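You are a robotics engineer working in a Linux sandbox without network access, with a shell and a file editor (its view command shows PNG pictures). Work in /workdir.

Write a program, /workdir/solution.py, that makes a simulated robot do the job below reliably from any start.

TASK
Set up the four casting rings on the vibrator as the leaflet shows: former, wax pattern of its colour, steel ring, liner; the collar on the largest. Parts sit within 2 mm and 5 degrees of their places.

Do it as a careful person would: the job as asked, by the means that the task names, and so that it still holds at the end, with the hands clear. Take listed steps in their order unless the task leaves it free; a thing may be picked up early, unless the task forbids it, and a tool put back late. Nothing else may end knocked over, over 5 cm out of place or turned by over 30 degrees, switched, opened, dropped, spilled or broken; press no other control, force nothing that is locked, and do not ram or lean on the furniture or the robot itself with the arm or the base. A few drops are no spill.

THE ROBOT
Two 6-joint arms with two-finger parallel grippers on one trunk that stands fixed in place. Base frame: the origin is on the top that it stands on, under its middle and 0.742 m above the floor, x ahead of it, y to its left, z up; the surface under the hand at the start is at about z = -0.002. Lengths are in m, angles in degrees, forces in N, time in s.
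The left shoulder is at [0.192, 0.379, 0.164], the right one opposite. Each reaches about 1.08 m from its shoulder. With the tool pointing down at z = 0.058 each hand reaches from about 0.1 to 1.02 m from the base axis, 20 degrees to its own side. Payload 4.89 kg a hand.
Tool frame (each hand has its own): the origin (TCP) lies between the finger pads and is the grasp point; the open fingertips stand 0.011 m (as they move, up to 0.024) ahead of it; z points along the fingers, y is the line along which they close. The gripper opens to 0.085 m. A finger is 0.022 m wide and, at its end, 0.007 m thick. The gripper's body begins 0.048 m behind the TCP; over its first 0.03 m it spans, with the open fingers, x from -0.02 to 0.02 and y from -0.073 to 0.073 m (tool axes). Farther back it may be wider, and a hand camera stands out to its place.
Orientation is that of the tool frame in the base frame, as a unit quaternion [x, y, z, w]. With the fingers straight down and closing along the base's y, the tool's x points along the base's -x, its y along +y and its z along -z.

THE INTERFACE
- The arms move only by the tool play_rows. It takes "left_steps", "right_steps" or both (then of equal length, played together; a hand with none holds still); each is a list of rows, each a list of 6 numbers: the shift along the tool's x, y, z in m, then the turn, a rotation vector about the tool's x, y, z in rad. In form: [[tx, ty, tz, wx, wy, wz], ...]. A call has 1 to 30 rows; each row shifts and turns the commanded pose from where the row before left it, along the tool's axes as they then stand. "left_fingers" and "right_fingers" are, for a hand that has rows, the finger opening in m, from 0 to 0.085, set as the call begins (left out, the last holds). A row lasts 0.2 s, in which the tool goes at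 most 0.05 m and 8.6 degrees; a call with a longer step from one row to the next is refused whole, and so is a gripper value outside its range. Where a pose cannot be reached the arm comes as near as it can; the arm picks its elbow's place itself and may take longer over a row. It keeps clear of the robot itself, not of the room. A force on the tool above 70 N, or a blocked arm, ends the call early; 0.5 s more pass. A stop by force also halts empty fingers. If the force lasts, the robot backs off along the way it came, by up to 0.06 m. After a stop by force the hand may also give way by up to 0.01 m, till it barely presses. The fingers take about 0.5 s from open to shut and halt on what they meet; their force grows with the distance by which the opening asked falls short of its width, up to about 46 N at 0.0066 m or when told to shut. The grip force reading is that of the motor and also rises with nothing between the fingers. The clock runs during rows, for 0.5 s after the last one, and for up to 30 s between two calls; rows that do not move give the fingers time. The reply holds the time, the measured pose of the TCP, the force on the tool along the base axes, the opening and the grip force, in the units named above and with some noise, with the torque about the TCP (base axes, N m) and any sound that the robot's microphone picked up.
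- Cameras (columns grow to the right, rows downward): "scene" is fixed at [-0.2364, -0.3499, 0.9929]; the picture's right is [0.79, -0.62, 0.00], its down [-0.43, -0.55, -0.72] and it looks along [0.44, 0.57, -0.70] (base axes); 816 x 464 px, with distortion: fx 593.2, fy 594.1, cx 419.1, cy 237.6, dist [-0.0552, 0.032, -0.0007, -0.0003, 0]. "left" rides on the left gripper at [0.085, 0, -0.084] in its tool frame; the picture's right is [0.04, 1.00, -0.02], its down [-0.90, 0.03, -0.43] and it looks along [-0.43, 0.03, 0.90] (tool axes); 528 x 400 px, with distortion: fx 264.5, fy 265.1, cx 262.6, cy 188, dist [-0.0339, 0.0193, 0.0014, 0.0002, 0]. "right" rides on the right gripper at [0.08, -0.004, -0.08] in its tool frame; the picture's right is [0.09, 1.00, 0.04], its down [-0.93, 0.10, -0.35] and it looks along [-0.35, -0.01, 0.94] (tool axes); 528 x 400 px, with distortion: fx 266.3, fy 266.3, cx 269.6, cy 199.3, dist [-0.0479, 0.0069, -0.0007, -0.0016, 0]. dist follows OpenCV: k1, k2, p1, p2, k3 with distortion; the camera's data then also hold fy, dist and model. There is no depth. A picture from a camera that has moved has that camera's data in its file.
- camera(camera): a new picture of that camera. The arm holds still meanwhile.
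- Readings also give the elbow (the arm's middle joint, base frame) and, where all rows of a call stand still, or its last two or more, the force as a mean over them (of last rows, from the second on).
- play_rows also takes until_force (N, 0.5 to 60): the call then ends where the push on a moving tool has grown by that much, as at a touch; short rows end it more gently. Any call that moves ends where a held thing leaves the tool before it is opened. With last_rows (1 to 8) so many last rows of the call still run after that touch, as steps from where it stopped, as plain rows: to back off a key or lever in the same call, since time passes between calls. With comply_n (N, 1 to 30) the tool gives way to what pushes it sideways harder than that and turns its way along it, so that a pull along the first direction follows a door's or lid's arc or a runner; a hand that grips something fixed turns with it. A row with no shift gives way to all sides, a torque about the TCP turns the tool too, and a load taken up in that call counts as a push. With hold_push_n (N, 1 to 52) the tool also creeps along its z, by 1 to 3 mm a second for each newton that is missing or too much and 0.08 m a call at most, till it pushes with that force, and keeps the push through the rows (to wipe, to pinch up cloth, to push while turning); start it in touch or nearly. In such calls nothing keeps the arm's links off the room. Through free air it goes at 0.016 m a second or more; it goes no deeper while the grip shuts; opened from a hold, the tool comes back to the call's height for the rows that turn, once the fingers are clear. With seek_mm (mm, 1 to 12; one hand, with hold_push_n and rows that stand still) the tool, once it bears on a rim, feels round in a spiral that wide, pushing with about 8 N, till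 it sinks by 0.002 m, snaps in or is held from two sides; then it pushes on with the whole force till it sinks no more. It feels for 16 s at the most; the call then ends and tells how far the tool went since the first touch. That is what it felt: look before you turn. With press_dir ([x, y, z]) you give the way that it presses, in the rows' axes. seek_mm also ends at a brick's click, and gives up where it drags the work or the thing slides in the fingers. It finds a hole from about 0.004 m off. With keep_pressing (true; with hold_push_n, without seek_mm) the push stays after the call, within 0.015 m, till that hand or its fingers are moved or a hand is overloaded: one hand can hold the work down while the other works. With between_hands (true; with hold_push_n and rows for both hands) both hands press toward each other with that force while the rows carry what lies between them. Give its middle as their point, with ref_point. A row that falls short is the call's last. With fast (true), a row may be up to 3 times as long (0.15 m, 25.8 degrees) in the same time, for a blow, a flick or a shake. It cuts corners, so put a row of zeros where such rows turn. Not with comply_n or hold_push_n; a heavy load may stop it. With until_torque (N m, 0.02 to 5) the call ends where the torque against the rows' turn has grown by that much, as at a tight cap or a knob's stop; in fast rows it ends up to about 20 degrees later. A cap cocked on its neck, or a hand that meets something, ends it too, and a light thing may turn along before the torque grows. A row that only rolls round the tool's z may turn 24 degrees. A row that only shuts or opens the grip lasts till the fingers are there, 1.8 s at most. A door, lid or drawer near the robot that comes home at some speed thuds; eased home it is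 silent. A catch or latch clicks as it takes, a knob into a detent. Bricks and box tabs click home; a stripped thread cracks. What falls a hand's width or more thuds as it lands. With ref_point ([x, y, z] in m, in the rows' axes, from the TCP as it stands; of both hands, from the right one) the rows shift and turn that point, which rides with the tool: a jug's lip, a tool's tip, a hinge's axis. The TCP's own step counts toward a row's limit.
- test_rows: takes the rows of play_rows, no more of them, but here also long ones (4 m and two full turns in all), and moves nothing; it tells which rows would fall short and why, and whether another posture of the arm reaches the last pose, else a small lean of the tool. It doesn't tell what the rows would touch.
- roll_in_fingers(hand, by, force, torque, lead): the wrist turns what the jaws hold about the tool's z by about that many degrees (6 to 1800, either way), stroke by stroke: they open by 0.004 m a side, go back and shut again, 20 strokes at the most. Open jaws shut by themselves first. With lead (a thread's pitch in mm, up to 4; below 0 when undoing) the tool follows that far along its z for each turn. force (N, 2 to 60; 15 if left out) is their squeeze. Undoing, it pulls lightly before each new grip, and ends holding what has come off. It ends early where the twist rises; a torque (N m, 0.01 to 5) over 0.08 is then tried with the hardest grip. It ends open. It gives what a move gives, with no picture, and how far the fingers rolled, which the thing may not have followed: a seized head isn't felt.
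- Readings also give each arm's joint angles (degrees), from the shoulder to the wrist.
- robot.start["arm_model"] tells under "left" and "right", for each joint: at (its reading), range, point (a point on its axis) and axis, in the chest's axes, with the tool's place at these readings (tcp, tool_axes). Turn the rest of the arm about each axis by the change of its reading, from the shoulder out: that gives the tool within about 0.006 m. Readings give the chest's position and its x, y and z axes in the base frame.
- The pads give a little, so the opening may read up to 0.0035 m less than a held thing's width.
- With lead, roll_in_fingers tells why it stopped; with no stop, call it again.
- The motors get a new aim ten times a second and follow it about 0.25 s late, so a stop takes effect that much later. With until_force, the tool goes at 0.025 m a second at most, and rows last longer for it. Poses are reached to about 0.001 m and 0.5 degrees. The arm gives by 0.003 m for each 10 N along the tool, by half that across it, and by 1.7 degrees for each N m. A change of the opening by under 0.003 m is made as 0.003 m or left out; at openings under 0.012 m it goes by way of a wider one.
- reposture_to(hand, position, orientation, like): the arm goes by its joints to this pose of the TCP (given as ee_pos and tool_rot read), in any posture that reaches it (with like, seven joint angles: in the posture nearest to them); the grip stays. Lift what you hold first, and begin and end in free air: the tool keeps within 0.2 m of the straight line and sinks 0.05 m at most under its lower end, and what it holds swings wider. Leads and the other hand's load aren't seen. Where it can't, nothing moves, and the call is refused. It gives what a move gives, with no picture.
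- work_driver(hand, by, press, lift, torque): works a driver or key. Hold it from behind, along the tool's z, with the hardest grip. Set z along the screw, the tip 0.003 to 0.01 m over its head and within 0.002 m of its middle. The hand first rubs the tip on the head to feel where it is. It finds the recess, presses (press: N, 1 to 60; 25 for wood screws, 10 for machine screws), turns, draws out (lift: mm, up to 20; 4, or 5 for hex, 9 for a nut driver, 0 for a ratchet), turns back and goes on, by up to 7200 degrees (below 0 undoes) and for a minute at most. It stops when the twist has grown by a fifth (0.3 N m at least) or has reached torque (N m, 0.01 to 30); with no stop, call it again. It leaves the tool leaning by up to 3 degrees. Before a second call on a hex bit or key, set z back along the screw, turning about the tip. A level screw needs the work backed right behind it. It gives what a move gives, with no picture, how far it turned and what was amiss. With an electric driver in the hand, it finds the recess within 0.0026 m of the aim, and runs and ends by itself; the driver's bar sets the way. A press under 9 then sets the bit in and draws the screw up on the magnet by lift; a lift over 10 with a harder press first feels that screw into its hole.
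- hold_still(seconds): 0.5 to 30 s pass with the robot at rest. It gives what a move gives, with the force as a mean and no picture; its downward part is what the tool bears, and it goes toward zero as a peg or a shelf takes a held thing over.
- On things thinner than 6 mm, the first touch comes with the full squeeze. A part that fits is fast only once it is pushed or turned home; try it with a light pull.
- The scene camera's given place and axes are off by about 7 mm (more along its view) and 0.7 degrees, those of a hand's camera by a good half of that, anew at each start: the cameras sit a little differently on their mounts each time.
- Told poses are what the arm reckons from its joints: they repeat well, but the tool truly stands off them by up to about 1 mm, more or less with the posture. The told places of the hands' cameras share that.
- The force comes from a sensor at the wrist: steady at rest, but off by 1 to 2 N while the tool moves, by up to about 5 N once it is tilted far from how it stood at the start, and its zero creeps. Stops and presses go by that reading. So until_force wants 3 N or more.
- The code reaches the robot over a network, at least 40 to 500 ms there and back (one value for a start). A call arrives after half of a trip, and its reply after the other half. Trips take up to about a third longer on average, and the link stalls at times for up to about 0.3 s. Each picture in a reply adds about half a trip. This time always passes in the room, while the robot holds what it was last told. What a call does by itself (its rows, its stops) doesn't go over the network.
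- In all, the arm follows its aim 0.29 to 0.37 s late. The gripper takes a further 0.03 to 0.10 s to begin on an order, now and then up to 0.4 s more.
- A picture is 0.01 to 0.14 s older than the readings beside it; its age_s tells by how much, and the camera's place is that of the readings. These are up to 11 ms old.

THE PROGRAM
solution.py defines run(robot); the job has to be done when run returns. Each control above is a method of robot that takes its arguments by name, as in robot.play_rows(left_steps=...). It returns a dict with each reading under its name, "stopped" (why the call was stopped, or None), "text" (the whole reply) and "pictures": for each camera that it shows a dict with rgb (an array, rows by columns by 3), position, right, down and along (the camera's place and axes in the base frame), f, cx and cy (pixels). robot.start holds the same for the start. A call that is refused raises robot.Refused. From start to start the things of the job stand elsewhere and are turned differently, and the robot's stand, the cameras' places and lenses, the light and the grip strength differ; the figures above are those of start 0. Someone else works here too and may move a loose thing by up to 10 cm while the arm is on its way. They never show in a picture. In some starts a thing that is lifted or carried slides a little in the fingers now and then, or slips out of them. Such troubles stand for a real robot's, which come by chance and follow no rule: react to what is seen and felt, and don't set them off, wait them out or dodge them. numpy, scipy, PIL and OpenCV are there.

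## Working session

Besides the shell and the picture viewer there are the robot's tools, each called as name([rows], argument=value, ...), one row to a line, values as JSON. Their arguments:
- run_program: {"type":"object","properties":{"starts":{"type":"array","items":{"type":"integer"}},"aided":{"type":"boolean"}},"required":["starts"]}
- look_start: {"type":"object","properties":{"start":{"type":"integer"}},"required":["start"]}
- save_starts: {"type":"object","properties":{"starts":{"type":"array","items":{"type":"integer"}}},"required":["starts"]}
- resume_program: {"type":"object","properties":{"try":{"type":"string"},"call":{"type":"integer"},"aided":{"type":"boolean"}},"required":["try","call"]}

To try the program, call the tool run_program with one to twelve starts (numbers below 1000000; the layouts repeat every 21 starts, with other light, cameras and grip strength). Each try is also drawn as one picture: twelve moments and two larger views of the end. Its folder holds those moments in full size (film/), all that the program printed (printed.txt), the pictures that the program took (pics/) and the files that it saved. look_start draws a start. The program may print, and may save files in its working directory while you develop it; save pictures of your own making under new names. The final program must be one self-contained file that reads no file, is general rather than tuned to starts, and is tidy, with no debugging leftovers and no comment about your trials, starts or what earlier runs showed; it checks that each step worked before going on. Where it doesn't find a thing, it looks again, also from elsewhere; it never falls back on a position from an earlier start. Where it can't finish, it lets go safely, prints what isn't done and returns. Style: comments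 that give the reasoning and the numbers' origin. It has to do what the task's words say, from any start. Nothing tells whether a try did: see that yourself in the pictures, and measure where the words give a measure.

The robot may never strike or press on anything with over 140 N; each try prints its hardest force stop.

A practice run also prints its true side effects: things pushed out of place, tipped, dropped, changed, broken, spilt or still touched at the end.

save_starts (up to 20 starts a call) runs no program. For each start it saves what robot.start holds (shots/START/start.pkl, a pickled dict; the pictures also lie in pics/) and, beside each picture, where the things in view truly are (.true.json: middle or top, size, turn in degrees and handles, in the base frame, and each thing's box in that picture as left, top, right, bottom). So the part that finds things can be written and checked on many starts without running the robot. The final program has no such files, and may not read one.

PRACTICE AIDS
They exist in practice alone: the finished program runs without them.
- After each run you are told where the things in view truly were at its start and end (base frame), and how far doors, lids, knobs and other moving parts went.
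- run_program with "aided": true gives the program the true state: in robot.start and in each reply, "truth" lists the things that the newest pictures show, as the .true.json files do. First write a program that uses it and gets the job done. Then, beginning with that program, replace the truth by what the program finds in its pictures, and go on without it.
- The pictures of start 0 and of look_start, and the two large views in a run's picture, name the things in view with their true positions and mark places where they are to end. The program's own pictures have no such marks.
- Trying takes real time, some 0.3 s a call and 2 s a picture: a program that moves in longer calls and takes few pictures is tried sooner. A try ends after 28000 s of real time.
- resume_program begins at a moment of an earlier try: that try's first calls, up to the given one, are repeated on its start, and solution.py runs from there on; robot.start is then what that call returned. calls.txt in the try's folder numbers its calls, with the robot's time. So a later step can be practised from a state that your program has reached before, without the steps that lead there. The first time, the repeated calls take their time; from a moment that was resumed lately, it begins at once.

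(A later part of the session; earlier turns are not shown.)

```bash
cd /workdir && cat src/f_survey.py src/i_job.py src/z_run.py
```

```text
# ---------------------------------------------------------------------------------- the survey

def seen_again(bench, part, views):
    """A loose part's pose, measured anew where it was last seen; None if it is gone from there."""
    # The height and lean of a part that stands are known better than pictures tell them.  One
    # that lies shows less of its rims.
    play, needed = ((play_of(2, 0, 0, part.twist(3 * DEG) / DEG), FAIR_MATCH) if lean_of(part.pose) < 1e-6
                    else (play_of(1, 0.5, 1.5, 3), TRACE_MATCH))
    sighting = Finder(bench, part, views).near(part.pose, play)
    if sighting.match >= FAIR_MATCH:
        return sighting.pose
    return part.pose if sighting.match >= needed or sighting.seen < 0.25 else None


def seen_home(bench, part, views, needed):
    """Look whether a part sits in its place, and note the answer."""
    finder, home, yaw = Finder(bench, part, views), bench.home(part), part.twist(2 * DEG) / DEG
    if part.kind == "liner":
        # Its rim hardly shows inside the ring.  So the ring has to be there with a pale bore, and
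        # no liner may be seen to stand out of it.
        pose, match, _ = Finder(bench, bench.support(part), views).near(home, play_of(0.4, 0))
        higher = finder.among(raised(pose, np.arange(10, 55) * MM), play_of(0.3, 0.5), 1)[0]
        stands_out = higher.match > GOOD_MATCH and higher.pose[2, 3] > home[2, 3] + 8.5 * MM
        part.placed = match > TRACE_MATCH and not (stands_out or finder.mirrors_colour(pose))
    else:
        pose, match, _ = finder.simplest(home, [play_of(0.6, 0.6, 0.7, yaw), play_of(1.5, 3, 3, 3 * yaw)])
        part.placed = match > needed and bench.is_home(part, pose)
    part.lost = not part.placed
    if part.placed:
        part.pose = frame((bench.middle(part, pose) - place_of(home)) * (X + Y)) @ home
    return part.placed


class Surveyor:
    """Calibrates the cameras and finds the things on the bench."""

    def __init__(self, arms):
        self.arms, self.bench = arms, arms.bench

    def find_vibrator(self):
        """Look down on the table before each arm in turn, till the seats are seen."""
        for ahead, inward in ((0.3, 0.1), (0.3, 0.3), (0.3, -0.1), (0.42, 0.2), (0.42, 0.0)):
            for hand in self.arms.hands:
                point = hand.shoulder * (X + Y) + [ahead, hand.side * inward, 0]
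                view = self.arms.look_at(hand, point, 0.45, 10 * DEG)
                if view and self._find_seats(view, point):
                    return
        raise Setback("the vibrator was not found")

    def _find_seats(self, view, point):
        bench, best = self.bench, (0.0,)
        for bench.scale in np.arange(0.86, 1.15, 0.07):
            poses = frame(grid(point + VIBRATOR[2] * bench.scale * Z, 0.26, 4 * MM))
            found = [Finder(bench, seat, [view]).among(poses, play_of(2, 8), 2)[0] for seat in bench.seats]
            best = max(best, (sum(s.match for s in found), bench.scale, found), key=lambda entry: entry[0])
        if best[0] < 4 * 0.5:
            return False
        _, bench.scale, found = best
        for seat, sighting in zip(bench.seats, found):
            seat.pose = sighting.pose
        if self._fit_vibrator() < 8 * MM:
            bench.fence_off_leaflet()
            return True
        bench.boxes.clear()
        for seat in bench.seats:
            seat.pose = None
        return False

    def _fit_vibrator(self):
        """Set the vibrator's pose from its seats.  Returns the worst seat's distance from its place."""
        bench = self.bench
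        places = np.array([place_of(seat.pose) for seat in bench.seats]) * (X + Y)
        offsets = places - places.mean(0)
        yaw = np.arctan2(np.cross(SEAT_PLACES, offsets)[:, 2].sum(), (SEAT_PLACES * offsets).sum())
        bench.vibrator = frame(places.mean(0) + bench.table * Z, yaw * Z)
        bench.stand_box("vibrator", places.mean(0), VIBRATOR)
        return length((carry_points(bench.sized(bench.vibrator), SEAT_PLACES) - places)[:, :2]).max()

    def calibrate(self, hand):
        """Look at the seats from all round.  Different yaws show how the camera sits across the
        tool, different slants how it sits along it, and looking past them how it is turned."""
        middle = place_of(self.bench.vibrator) + VIBRATOR[2] * Z
        out = middle - hand.shoulder
        bearing, views = np.arctan2(out[1], out[0]), []
        for farther in (0.0, 0.05):
            for yaw, slant, distance, aside in ((-120, 20, 0.16, 0), (-80, -15, 0.23, 0.07),
                                                (-60, 40, 0.2, 0), (0, 5, 0.22, -0.08), (60, 35, 0.23, 0.06),
                                                (100, -10, 0.18, 0), (140, 20, 0.16, 0)):
                yaw = bearing + yaw * DEG
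                point = middle + aside * radial(yaw + np.pi / 2)
                views.append(self.arms.look_at(hand, point, distance + farther, slant * DEG, yaw))
            if self._adjust(hand, [view for view in views if view]):
                hand.calibrated = True
                return

    def _adjust(self, hand, views):
        """Bundle adjustment.  The first hand also fixes the kit's scale, the table's height and
        the seats; the second one only how far its own reckoning is off from that."""
        bench, first = self.bench, not self.arms.other(hand).calibrated
        scale, places = bench.scale, np.array([place_of(seat.pose)[:2] for seat in bench.seats])

        def misses(unknowns):                           # all in mm, mrad or thousandths
            hand.mount = frame(unknowns[:3] * MM, unknowns[3:6] * MM)
            if first:
                bench.scale, bench.table = scale + unknowns[6] * MM, unknowns[7] * MM
                for seat, place in zip(bench.seats, places + unknowns[8:].reshape(4, 2) * MM):
                    seat.pose = frame([*place, bench.table + VIBRATOR[2] * bench.scale])
            else:
                hand.offset = frame(unknowns[6:] * MM)
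            return np.concatenate([unknowns / 20] + [
                ((view.project(bench.sized(seat.pose), e.points) - e.pixels) * e.normals).sum(1) / e.doubt
                for view, seat, e in found])

        unknowns = np.zeros(16 if first else 9)
        for play, trials in ((play_of(7, 9), 2000), (play_of(1, 1), 100), (play_of(0.3, 0.3), 20)):
            found = []
            for view, seat in itertools.product(views, bench.seats):
                finder = Finder(bench, seat, [view])
                sighting = finder.near(seat.pose, play, trials=trials)
                if sighting.match > 0.5:
                    found.append((view, seat, finder.edges(view, sighting.pose)))
            if len(found) < 12:
                return False
            unknowns = least_squares(misses, unknowns, loss="soft_l1").x
            misses(unknowns)
        self._fit_vibrator()
        return True

    def views_of(self, aims):
        """A view for each aim (the arguments of look_at), by the hand that is out if it can."""
        views = [None] * len(aims)
        for hand in self.arms.by_readiness():
            views = [view or self.arms.look_at(hand, *aim) for view, aim in zip(views, aims)]
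        return [view for view in views if view]

    def find_parts(self):
        """Look round the vibrator, then farther out and with the other hand, till all are found."""
        bench = self.bench
        for (reach, count), hand in itertools.product(((0.16, 7), (0.27, 9)), self.arms.hands):
            missing = [part for part in bench.parts if part.lost]
            if missing and hand.calibrated:
                points = circle(place_of(bench.vibrator), reach, count)
                views = [self.arms.look_at(hand, point, 0.29) for point in points]
                self._find_standing(missing, [view for view in views if view], reach + 0.18)
        bench.fence_off_leaflet()

    def _find_standing(self, parts, views, reach):
        """Find parts that stand upright on the table or in the rack.  Tubes of neighbouring sizes
        look much alike, so the best matches choose first and no two share a place.  The yellow
        pattern looks like a gold crown, so it comes last and has to be in the others' rack."""
        bench, racked = self.bench, [part for part in self.bench.parts if part.kind == "pattern"]
        for in_rack in (False, True):
            spots = grid(place_of(bench.vibrator), reach, 3 * MM) + in_rack * RACK_FOOT * bench.scale * Z
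            spots = spots[bench.distance(spots + 12 * MM * Z, as_seen=True) > 0]
            poses = frame(spots, yaw_of(bench.vibrator) * Z)
            offers = [(sighting, part) for part in parts if (part in racked) == in_rack
                      for sighting in Finder(bench, part, views).among(poses, play_of(1.5, 0, 0, 20 * in_rack), 4)]
            for sighting, part in sorted(offers, key=lambda offer: (in_rack * offer[1].size, -offer[0].match)):
                place = place_of(sighting.pose)
                stray = in_rack and any(length(place - place_of(other.pose)) > 3.5 * RACK_PIECE[0]
                                        for other in racked if not other.lost)
                if part.lost and sighting.match > GOOD_MATCH and not stray and bench.has_room(part, sighting.pose):
                    part.pose = part.first_pose = bench.upright(part, place, yaw_of(sighting.pose))
                    part.lost = False
                    if in_rack:
                        bench.stand_box(part.name, place, RACK_PIECE)

    def survey(self):
        """Does whatever of the survey is not done yet."""
        if not self.bench.boxes:
            self.find_vibrator()
        for hand in sorted(self.arms.hands, key=self.arms.resting):
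            if not hand.calibrated:
                self.calibrate(hand)
        if not self.arms.by_readiness():
            raise Setback("the cameras could not be calibrated")
        self.find_parts()

    def check_loose_parts(self):
        """Look whether the loose parts are still where they were, and find any that is not."""
        views = self.views_of([(point, 0.29) for point in circle(place_of(self.bench.vibrator), 0.16, 7)])
        for part in self.bench.parts:
            if not (part.lost or part.placed) and seen_again(self.bench, part, views) is None:
                part.lost = True
                Search(self, part).run()

    def review(self):
        """Look whether the vibrator and the uppermost part of each set are still in place."""
        bench = self.bench
        middle = place_of(bench.vibrator) + 0.09 * Z
        views = self.views_of([(middle, 0.19, 22 * DEG, yaw * DEG) for yaw in (-100, 20, 140)])
        if not views:
            return
        found = [Finder(bench, seat, views).among(frame(grid(place_of(seat.pose), 0.12, 3 * MM)),
                                                  play_of(1.5, 0), 2)[0] for seat in bench.seats]
        shifts = [place_of(sighting.pose) - place_of(seat.pose) for seat, sighting in zip(bench.seats, found)]
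        if min(sighting.match for sighting in found) > GOOD_MATCH and length(np.array(shifts)).max() > 1.5 * MM:
            for part in bench.seats + [part for part in bench.parts if part.placed]:
                part.pose = frame(shifts[part.size]) @ part.pose
            self._fit_vibrator()
        for size in range(4):
            for part in reversed([part for part in bench.parts if part.placed and part.size == size]):
                if seen_home(bench, part, views, FAINT_MATCH):
                    break


class Search:
    """The search for one part that was moved, has fallen or was missed."""

    PLAY = play_of(2, 3, 10, 10)                        # half the steps between the poses tried

    def __init__(self, surveyor, part):
        self.surveyor, self.arms, self.bench, self.part = surveyor, surveyor.arms, surveyor.bench, part

    def run(self):
        """Look round where it was last, then ever wider.  Returns whether it was found."""
        bench, part = self.bench, self.part
        home, middle = bench.home(part), place_of(bench.vibrator)
        last = middle if part.pose is None else place_of(part.pose) * (X + Y) + bench.table * Z
        known = [pose for pose in (home, part.pose, part.first_pose) if pose is not None]
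        examined = []
        for centre, reach, count in ((last, 0.05, 3), (last, 0.18, 6), (middle, 0.2, 7), (middle, 0.38, 11)):
            points = circle(centre + 0.03 * Z, reach, count)
            finder = Finder(bench, part, self.surveyor.views_of([(point, 0.27) for point in points]))
            leads = finder.among(self._resting_poses(finder, grid(centre, reach + 0.15, 3.5 * MM)), self.PLAY, 6)
            leads += [finder.near(pose, play_of(1.5, 1.5, 2, 5)) for pose in known]
            best, best_views = Sighting(None, 0.0, 0.0), []
            for lead in sorted(leads, key=lambda sighting: -sighting.match)[:4]:
                place = bench.middle(part, lead.pose)
                if lead.match > max(TRACE_MATCH, best.match - 0.2) and all(length(place - old) > 0.012 for old in examined):
                    examined.append(place)
                    views = self._look_closely(place)
                    sighting = self._measure(lead.pose, views)
                    if sighting.match > best.match:
                        best, best_views = sighting, views
            if best.match > GOOD_MATCH:
                near_home = length(place_of(best.pose) - place_of(home)) < 8 * MM
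                if not (near_home and seen_home(bench, part, best_views, best.match - 0.12)):
                    part.pose, part.lost = best.pose, False
                    bench.fence_off_leaflet()
                return True
        # It is nowhere else, so a fainter sign of it in its place will do.
        return seen_home(bench, part, self._look_closely(bench.middle(part, home)), FAIR_MATCH)

    def _resting_poses(self, finder, spots):
        """All the ways it could lie at those of the spots that show its colour."""
        bench, part, turns = self.bench, self.part, self.part.attitudes()
        girth = HUB[0, 0] if part.kind == "pattern" else part.radius
        heights = (np.abs(turns[:, 2, 2]) * part.height / 2 + np.sin(lean_of(turns)) * girth) * bench.scale
        # The leaflet is left out, since it has pictures of the parts on it.
        spots = bench.floor(part, spots[bench.behind(spots) < LEAFLET_FOOT[1]])
        if part.kind in ("former", "pattern"):          # the others show the table through their middle
            points, tint, count = spots + heights.min() * Z, 0, 0
            for view in finder.views:
                pixels = view.project(np.eye(4), points)
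                tint, count = tint + sample(view.tint(part.colour), pixels), count + sample(view.free, pixels)
            spots = spots[np.argsort(-tint / (count + np.ones(len(spots))))[:1200]]
        poses = bench.about_middle(part, spots[:, None] + along(Z, heights), turns).reshape(-1, 4, 4)
        return poses[bench.has_room(part, poses)]

    def _look_closely(self, point):
        """Views from three sides; with the other hand too, if the first cannot get round it."""
        views = []
        for hand in self.arms.by_readiness():
            views += filter(None, [self.arms.look_at(hand, point, 0.16, 27 * DEG, yaw * DEG)
                                   for yaw in (-100, 20, 140)])
            sights = [unit(place_of(view.pose) - point) for view in views]
            if any(one @ other < np.cos(25 * DEG) for one in sights for other in sights):
                break
        return views

    def _measure(self, lead, views):
        """The best fit near a lead, from its most promising attitudes."""
        bench, part, turns = self.bench, self.part, self.part.attitudes()
        finder = Finder(bench, part, views)
        middles = np.concatenate([grid(bench.middle(part, lead) + height * MM * Z, 7 * MM, 2.3 * MM)
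                                  for height in (-8, -4, 0, 4, 8)])
        poses = bench.about_middle(part, middles[:, None], turns)
        scores = finder.score(poses.reshape(-1, 4, 4), 18, blurred=True).reshape(poses.shape[:2])
        starts = [poses[scores[:, turn].argmax(), turn] for turn in np.argsort(-scores.max(0))[:6]]
        # A former's two faces look much alike; in doubt, it has kept the attitude that it had.
        kept = lead if part.pose is None else bench.about_middle(part, bench.middle(part, lead),
                                                                 frame(turn=turn_of(part.pose)))
        best = max((finder.near(pose, self.PLAY) for pose in [lead, kept] + starts),
                   key=lambda s: s.match + 0.05 * (lean_of(inverse(kept) @ s.pose) < 20 * DEG))
        best = max(best, finder.near(best.pose, self.PLAY / 3), key=lambda s: s.match)
        if part.kind not in ("former", "pattern") and lean_of(best.pose) > np.pi / 2:
            best = best._replace(pose=bench.end_for_end(part, best.pose))
        # If it stands on a known level, that gives its height and lean better than the pictures.
        levels = [bench.table + height * bench.scale for height in (0, RACK_FOOT, VIBRATOR[2])]
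        level = min(levels + [bench.home(part)[2, 3]], key=lambda height: abs(height - best.pose[2, 3]))
        if lean_of(best.pose) < 7 * DEG and abs(level - best.pose[2, 3]) < 4 * MM:
            upright = bench.upright(part, [*bench.middle(part, best.pose)[:2], level], yaw_of(best.pose))
            standing = finder.near(upright, play_of(1, 0, 0, part.twist(3 * DEG) / DEG))
            if standing.match > best.match - 0.1:
                best = best._replace(pose=standing.pose)
        return best if bench.has_room(part, best.pose) else best._replace(match=0.0)


class Job:
    ROUNDS, TRIES = 3, 6                                # over all parts, and for one part in a round

    def __init__(self, robot):
        self.bench = Bench()
        self.arms = Arms(robot, self.bench)
        self.surveyor, self.planner = Surveyor(self.arms), Planner(self.arms)

    @staticmethod
    def succeeds(subject, step, *arguments):
        try:
            step(*arguments)
        except Setback as setback:
            print(f"{subject}: {setback}.")
            return False
        return True

    def attempt(self, part):
        """One try at a part.  Raises a Setback only if another try would change nothing."""
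        if part.lost and not Search(self.surveyor, part).run():
            raise Setback("it cannot be found")
        if part.placed:
            return
        plan, step = self.planner.choose(part, self.bench.home(part)), Transfer.fit
        if plan is None and has_fallen(part.pose):
            # It lies badly or on its head, so it is first laid down where there is room.
            plan, step = self.planner.choose(part, self.planner.lay_by(part)), Transfer.set_aside
        if plan is None:
            raise Setback("neither hand can get at it")
        transfer = Transfer(self.arms, part, plan)
        if not self.succeeds(f"The {part.name}", step, transfer):
            self.succeeds("Backing out", transfer.back_out)
            # A part that fell may have struck the work; an empty hand may have met a moved part.
            self.succeeds("Looking round", self.surveyor.review if transfer.lifted
                          else self.surveyor.check_loose_parts)

    def assemble(self):
        """Work through the parts in the leaflet's order, always at the first that is not in place."""
        tries = dict.fromkeys(self.bench.parts, self.TRIES)
        while due := [part for part in tries if tries[part] and not part.placed and self.bench.is_due(part)]:
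            part = due[0]
            tries[part] = tries[part] - 1 if self.succeeds(f"The {part.name}", self.attempt, part) else 0
        self.succeeds("Looking over the work", self.surveyor.review)

    def run(self):
        if any(self.succeeds("The survey", self.surveyor.survey) for _ in range(self.ROUNDS)):
            for _ in range(self.ROUNDS):
                if not all(part.placed for part in self.bench.parts):
                    self.assemble()
        for hand in self.arms.hands:
            self.succeeds("Drawing back", self.arms.rest, hand)
        missing = [part.name for part in self.bench.parts if not part.placed]
        print(f"Not in place: {', '.join(missing)}." if missing else "All four casting rings are set up.")


def run(robot):
    Job(robot).run()
```

```bash
cd /workdir && cat src/c_vision.py
```

```text
# -------------------------------------------------------------------------------------- seeing

# Hue and half its range in degrees, and saturation, in a picture whose greys have been made grey.
# Orange and yellow are kept narrow, since the wooden rack lies between them.
HUES = {"red": (358, 16, 0.55), "orange": (22, 11, 0.58), "yellow": (47, 13, 0.6),
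        "green": (138, 40, 0.36), "blue": (218, 25, 0.46)}

# seen: the share of a part's outline that is in sight; match: the share of that which fits.
Sighting = namedtuple("Sighting", "pose match seen")
# A part that is there reaches 0.55 to 1, a bare place up to 0.4.  The more surely a part is
# expected, the less has to be seen of it.
TRACE_MATCH, FAINT_MATCH, FAIR_MATCH, GOOD_MATCH = 0.27, 0.38, 0.45, 0.52
Edges = namedtuple("Edges", "points pixels normals doubt share")


def ramp(values, low, high):
    return np.clip((values - low) / (high - low), 0, 1)


def sample(image, pixels, method=cv2.INTER_LINEAR):
    """The image at any array of pixels.  OpenCV takes under 32768 rows, so they are regrouped."""
    flat = pixels.reshape(-1, 2).astype(np.float32)
    rows = np.pad(flat, ((0, 256 - len(flat) % 256), (0, 0))).reshape(-1, 256, 2)
    values = cv2.remap(image, rows, None, method).reshape((-1,) + image.shape[2:])
    return values[:len(flat)].reshape(pixels.shape[:-1] + image.shape[2:])


class View:
    """One picture of a hand camera, freed of lens distortion."""

    def __init__(self, picture, hand):
        self.hand = hand
        self.told = camera_pose(picture)
        self.focal = np.array([picture["f"], picture.get("fy", picture["f"])])
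        self.centre = np.array([picture["cx"], picture["cy"]])
        self.size = np.array(picture["rgb"].shape[1::-1])
        lens = np.vstack([np.column_stack([np.diag(self.focal), self.centre]), Z])
        maps = cv2.initUndistortRectifyMap(lens, np.array(picture.get("dist", [0.0] * 5), float),
                                           None, lens, self.size.tolist(), cv2.CV_32FC1)
        self.rgb = cv2.remap(picture["rgb"].astype(np.float32), *maps, cv2.INTER_CUBIC,
                             borderMode=cv2.BORDER_REPLICATE).clip(0, 255)
        self.free = np.zeros(self.rgb.shape[:2], np.float32)
        self.free[4:-4, 4:-4] = 1
        for block in hand.blocks():
            if carry_points(inverse(self.pose), block)[:, 2].max() > 0.03:
                corners = self.project(np.eye(4), block).round().astype(np.int32)
                cv2.fillConvexPoly(self.free, cv2.convexHull(corners), 0)
        self.free = cv2.erode(self.free, np.ones((7, 7)))
        self._find_grain()
        self._balance_colours()

    def _find_grain(self):
        """The edges' directions, at doubled angle and with a length of up to 1 however faint
        they are, since steel on a grey table shows little contrast: sharp, and spread out."""
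        light = cv2.GaussianBlur(np.sqrt(self.rgb + 5), (0, 0), 0.7)
        right, down = cv2.Sobel(light, -1, 1, 0), cv2.Sobel(light, -1, 0, 1)
        energy = (right ** 2 + down ** 2).sum(2)
        strongest = cv2.dilate(energy, np.ones((3, 3))) + 8 * np.median(energy) + 0.05
        sharp = np.dstack([(down ** 2 - right ** 2).sum(2), -2 * (right * down).sum(2)])
        sharp /= strongest[..., None]
        self.grain = [np.dstack([field, self.free]).astype(np.float32)
                      for field in (sharp, cv2.GaussianBlur(sharp, (0, 0), 1.5))]

    def _balance_colours(self):
        """Table, plate and leaflet are near grey and fill most of a picture; use them as white."""
        pixels = self.rgb[::4, ::4].reshape(-1, 3) + 5
        cast = np.median(pixels / pixels.mean(1, keepdims=True), 0)
        self.hsv = cv2.cvtColor(cv2.GaussianBlur((self.rgb + 5) / cast, (0, 0), 0.6), cv2.COLOR_RGB2HSV)
        self.tints = {}

    def tint(self, colour):
        """How well each pixel agrees with a colour, from 0 to 1."""
        if colour not in self.tints:
            hue, depth, value = np.moveaxis(self.hsv, -1, 0)
            if colour == "steel":               # it mirrors its surroundings, but only weakly
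                tint = ramp(depth, 0.5, 0.25)
            elif colour == "white":
                tint = ramp(depth, 0.4, 0.2) * ramp(value / np.percentile(value, 99), 0.35, 0.65)
            else:
                middle, half, usual = HUES[colour]
                off = np.abs((hue - middle + 180) % 360 - 180)
                tint = ramp(off, half * 1.25, half * 0.75) * ramp(depth / usual, 0.4, 0.75)
            self.tints[colour] = tint.astype(np.float32)
        return self.tints[colour]

    @property
    def pose(self):
        return self.hand.offset @ self.told @ self.hand.mount

    def project(self, pose, points):
        seen = carry_points(inverse(self.pose) @ pose, points)
        return seen[..., :2] / np.maximum(seen[..., 2:], 0.01) * self.focal + self.centre

    def shows(self, points, margin=0):
        pixels = self.project(np.eye(4), points)
        return ((pixels > margin) & (pixels < self.size - margin)).all(-1)


def camera_pose(picture):
    axes = np.column_stack([picture["right"], picture["down"], picture["along"]])
    return frame(picture["position"], turn_of(axes))


class Finder:
    """Finds one part in some views.

    A search may shift and turn the part in the axes of a pivot; play holds the standard
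    deviations of these six motions.  Squash maps the part's own axes to its shape in a grip."""

    def __init__(self, bench, part, views, squash=np.eye(4)):
        self.bench, self.part, self.views = bench, part, views
        self.shape = bench.sized(squash)
        # Once a liner is told from the rings it only has to be grey, for the hand shades it.
        self.colour = "steel" if part.kind == "liner" and part.pose is not None else part.colour

    def _trace(self, view, poses, count):
        models = poses @ self.shape
        outline = self.part.outline(place_of(inverse(models) @ view.pose), count)
        outer = view.project(models, outline.outer)
        step = view.project(models, outline.outer + outline.step) - outer
        return outline, outer, view.project(models, outline.inner), step

    def score(self, poses, count, blurred):
        """A quick measure, for many poses at once, of edges and colour along the outline."""
        sums = np.zeros((4, len(poses)))
        middles = carry_points(poses @ self.shape, self.part.height / 2 * Z[None])[:, 0]
        for view in self.views:
            shown = np.flatnonzero(view.shows(middles))
            for first in range(0, len(shown), 1000):
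                some = shown[first:first + 1000]
                outline, outer, inner, step = self._trace(view, poses[some], count)
                span = length(step) + 1e-9
                right, down = step[..., 0] / span, step[..., 1] / span
                outside, inside = sample(view.grain[blurred], outer), sample(view.grain[blurred], inner)
                grain = np.where(outline.rim[..., None], (outside + inside) / 2, outside)
                edge = grain[..., 0] * (right ** 2 - down ** 2) + grain[..., 1] * 2 * right * down
                weight = span * outline.seen * (1 + outline.rim)
                weight *= outside[..., 2] / (weight.sum(1, keepdims=True) + 1e-9)
                tint = sample(view.tint(self.colour), (outer + inner) / 2)
                sums[:, some] += [(weight * value).sum(1) for value in (1, edge, tint, edge * tint)]
        edge, tint, both = sums[1:] / (np.maximum(sums[0], 0.6) + 0.1)
        return 0.2 * tint + 0.5 * edge * tint + 0.5 * both

    def edges(self, view, pose, reach=1.5):
        """Where the picture has each piece of the outline, to a fraction of a pixel.

        Across a piece, the colours should be one blurred step, or two on a rim.  Their levels
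        are left free; how well that fits, over shifts of up to reach pixels, gives the shift
        and its doubt."""
        outline, *traced = self._trace(view, pose[None], 48)
        points = np.where(outline.rim[0, :, None], (outline.outer + outline.inner)[0] / 2, outline.outer[0])
        outer, inner, step = (field[0] for field in traced)
        share = length(step) * outline.seen[0] * (1 + 2 * outline.rim[0])
        used = outline.seen[0] & (length(step) > 0.7) & (sample(view.free, outer) > 0.99)
        if view.hand.calibrated:
            places = carry_points(pose @ self.shape, points[used])
            used[used] = ~self.bench.hides(place_of(view.pose), places, self.part)
        if not used.any():
            return None
        outer, inner, step, rim = outer[used], inner[used], step[used], outline.rim[0, used]
        normals = unit(step[:, ::-1] * [1, -1])
        width = ((outer - inner) * normals).sum(1)
        normals, width = normals * np.where(width < 0, -1, 1)[:, None], np.abs(width) * rim
        across = np.arange(4, -4.1 - min(width.max(), 12), -0.5)
        line = outer[:, None] + across[:, None] * normals[:, None]
        colours = np.mean([sample(view.rgb, line + k * step[:, None], cv2.INTER_CUBIC)
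                           for k in (-0.3, 0, 0.3)], 0)
        window = np.clip(reach + 2 + width[:, None] / 2 - np.abs(across + width[:, None] / 2), 0, 1)
        shifts = np.linspace(-reach, reach, 15)
        past = np.broadcast_to(across - shifts[:, None], (len(outer), 15, len(across)))
        blur = 1.3                                      # sqrt(2) times the cameras' 0.9 px
        steps = np.stack([np.ones_like(past), erf(past / blur),
                          erf((past + width[:, None, None]) / blur)], -2) * window[:, None, None]
        colours = colours * window[..., None]
        sums = steps @ colours[:, None]
        levels = np.linalg.solve(steps @ np.swapaxes(steps, -1, -2) + 1e-4 * np.eye(3), sums)
        misfit = (colours ** 2).sum((1, 2))[:, None] - (levels * sums).sum((2, 3))
        least = misfit.min(1, keepdims=True)
        # Neighbouring samples and the three colours share their errors, about 6 of them each.
        noise = 6 * (least / (3 * (window ** 2).sum(1, keepdims=True)) + 3)
        odds = np.exp((least - misfit) / (2 * noise))
        odds /= odds.sum(1, keepdims=True)
        shift = odds @ shifts
        doubt = np.sqrt(np.maximum(odds @ shifts ** 2 - shift ** 2, 0) + 0.2 ** 2)
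        tint = sample(view.tint(self.colour), (outer + inner) / 2 + shift[:, None] * normals)
        doubt[(doubt > 0.55) | (odds[:, 0] + odds[:, -1] > 0.25) | (tint < 0.2)] = np.inf
        pixels = view.project(pose @ self.shape, points[used]) + shift[:, None] * normals
        return Edges(points[used], pixels, normals, doubt, share[used] / share.sum())

    def fit(self, pose, pivot, play, start=np.zeros(6)):
        """Robust least squares on the edges, held toward the given pose as firmly as play says.

        A seventh unknown lets the size give by 0.4 %, the doubt of the kit's figures, so that a
        single picture does not read too much distance out of a part's apparent size."""
        def moved(amounts):
            return nudged(pose, pivot, amounts[..., :6] * play)

        def misses(amounts):
            growth = 0.004 * amounts[:, 6, None, None]
            top = self.part.height * Z
            return np.concatenate([
                ((view.project(moved(amounts) @ self.shape, e.points + growth * (e.points - top))
                  - e.pixels) * e.normals).sum(-1) for view, e in found], 1)

        amounts = np.append(start, 0.0)
        views = [view for view in self.views if view.shows(place_of(moved(amounts))[None], -40)[0]]
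        for reach in (2.0, 1.5, 1.5):
            found = [(view, self.edges(view, moved(amounts), reach)) for view in views]
            found = [(view, e) for view, e in found if e]
            if not found:
                return Sighting(moved(amounts), 0.0, 0.0)
            doubt = np.concatenate([e.doubt for _, e in found])
            for _ in range(5):
                miss = misses(amounts + np.vstack([np.zeros(7), 1e-3 * np.eye(7)])) / doubt
                slopes, trust = (miss[1:] - miss[0]) / 1e-3, 1 / (1 + (miss[0] / 1.5) ** 2)
                amounts -= np.linalg.solve((slopes * trust) @ slopes.T + 4 * np.eye(7),
                                           (slopes * trust) @ miss[0] + 4 * amounts)
        share = np.concatenate([e.share for _, e in found])
        # A tooth is not quite round: its outline strays from the model's by about 0.3 mm.
        slack = 1.0 if self.part.kind == "pattern" else 0.7
        hits = np.isfinite(doubt) * np.exp(-(misses(amounts[None])[0] / slack) ** 4)
        if self.part.kind == "liner" and self.mirrors_colour(moved(amounts)):
            hits *= 0
        return Sighting(moved(amounts), float(hits @ share / max(share.sum(), 0.3)), share.sum())

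    def mirrors_colour(self, pose):
        """An empty ring's inner edge looks like a liner's rim.  But its bore mirrors the former,
        with a saturation of 0.3 to 0.9, where a liner's stays under 0.2."""
        bore = circle((self.part.height - 7 * MM) * Z, self.part.radius - self.part.wall, 24)
        bore, depths = carry_points(pose @ self.shape, bore), []
        for view in self.views:
            pixels = view.project(np.eye(4), bore)
            shown = (sample(view.free, pixels) > 0.99) & ~self.bench.hides(place_of(view.pose), bore, self.part)
            depths.extend(sample(view.hsv, pixels)[shown, 1])
        return len(depths) > 0 and np.median(depths) > 0.26

    def near(self, pose, play, pivot=None, trials=600):
        """The best fit within about twice the play: a narrowing random search, then the fit."""
        if pivot is None:
            pivot = frame(carry_points(pose @ self.shape, self.part.height * 0.7 * Z[None])[0])
        chance, best = np.random.default_rng(0), np.zeros((1, 6))
        for stage, spread in enumerate((1.2, 0.5, 0.25, 0.12, 0.06)):
            count = trials if stage == 0 else trials // 2
            amounts = best[np.arange(count) % len(best)] + spread * chance.standard_normal((count, 6))
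            amounts = np.vstack([best, amounts])
            poses = nudged(pose, pivot, amounts * play)
            scores = self.score(poses, 24, blurred=stage < 3) - 0.002 * (amounts ** 2).sum(1)
            best = amounts[np.argsort(-scores)[:10 - 2 * stage]]
        return self.fit(pose, pivot, play, best[0])

    def simplest(self, pose, plays, pivot=None):
        """The fit with the least of these plays, unless one with more is clearly better."""
        best = None
        for play, trials in zip(plays, (150, 1000, 3000)):
            sighting = self.near(pose, play, pivot, trials)
            if best is None or sighting.match > best.match + 0.15:
                best = sighting
            if best.match > 0.8:
                break
        return best

    def among(self, poses, play, wanted):
        """The best few sightings, well apart, that start from any of a great many poses."""
        poses = poses[np.argsort(-self.score(poses, 12, blurred=True))]
        # Only the best of each small cell goes on, or one large patch of colour takes all places.
        cells = np.round(self.bench.middle(self.part, poses)[:, :2] / (6 * MM))
        poses = poses[np.sort(np.unique(cells, axis=0, return_index=True)[1])[:120]]
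        pivots = frame(self.bench.middle(self.part, poses))[:, None]
        motions = np.random.default_rng(0).standard_normal((25, 6)) * play
        poses = nudged(poses[:, None], pivots, motions).reshape(-1, 4, 4)
        poses = poses[np.argsort(-self.score(poses, 24, blurred=True))]
        sightings = []
        while len(poses) and len(sightings) < wanted:
            sightings.append(self.near(poses[0], play, trials=150))
            middles = self.bench.middle(self.part, poses)
            poses = poses[length(middles - middles[0]) > 12 * MM]
        return sorted(sightings, key=lambda sighting: -sighting.match)


def play_of(level, height, lean=0.0, yaw=0.0):
    """Play in mm and degrees: in the two level directions, in height, in lean and in yaw."""
    return np.array([level * MM, level * MM, height * MM, lean * DEG, lean * DEG, yaw * DEG])
```

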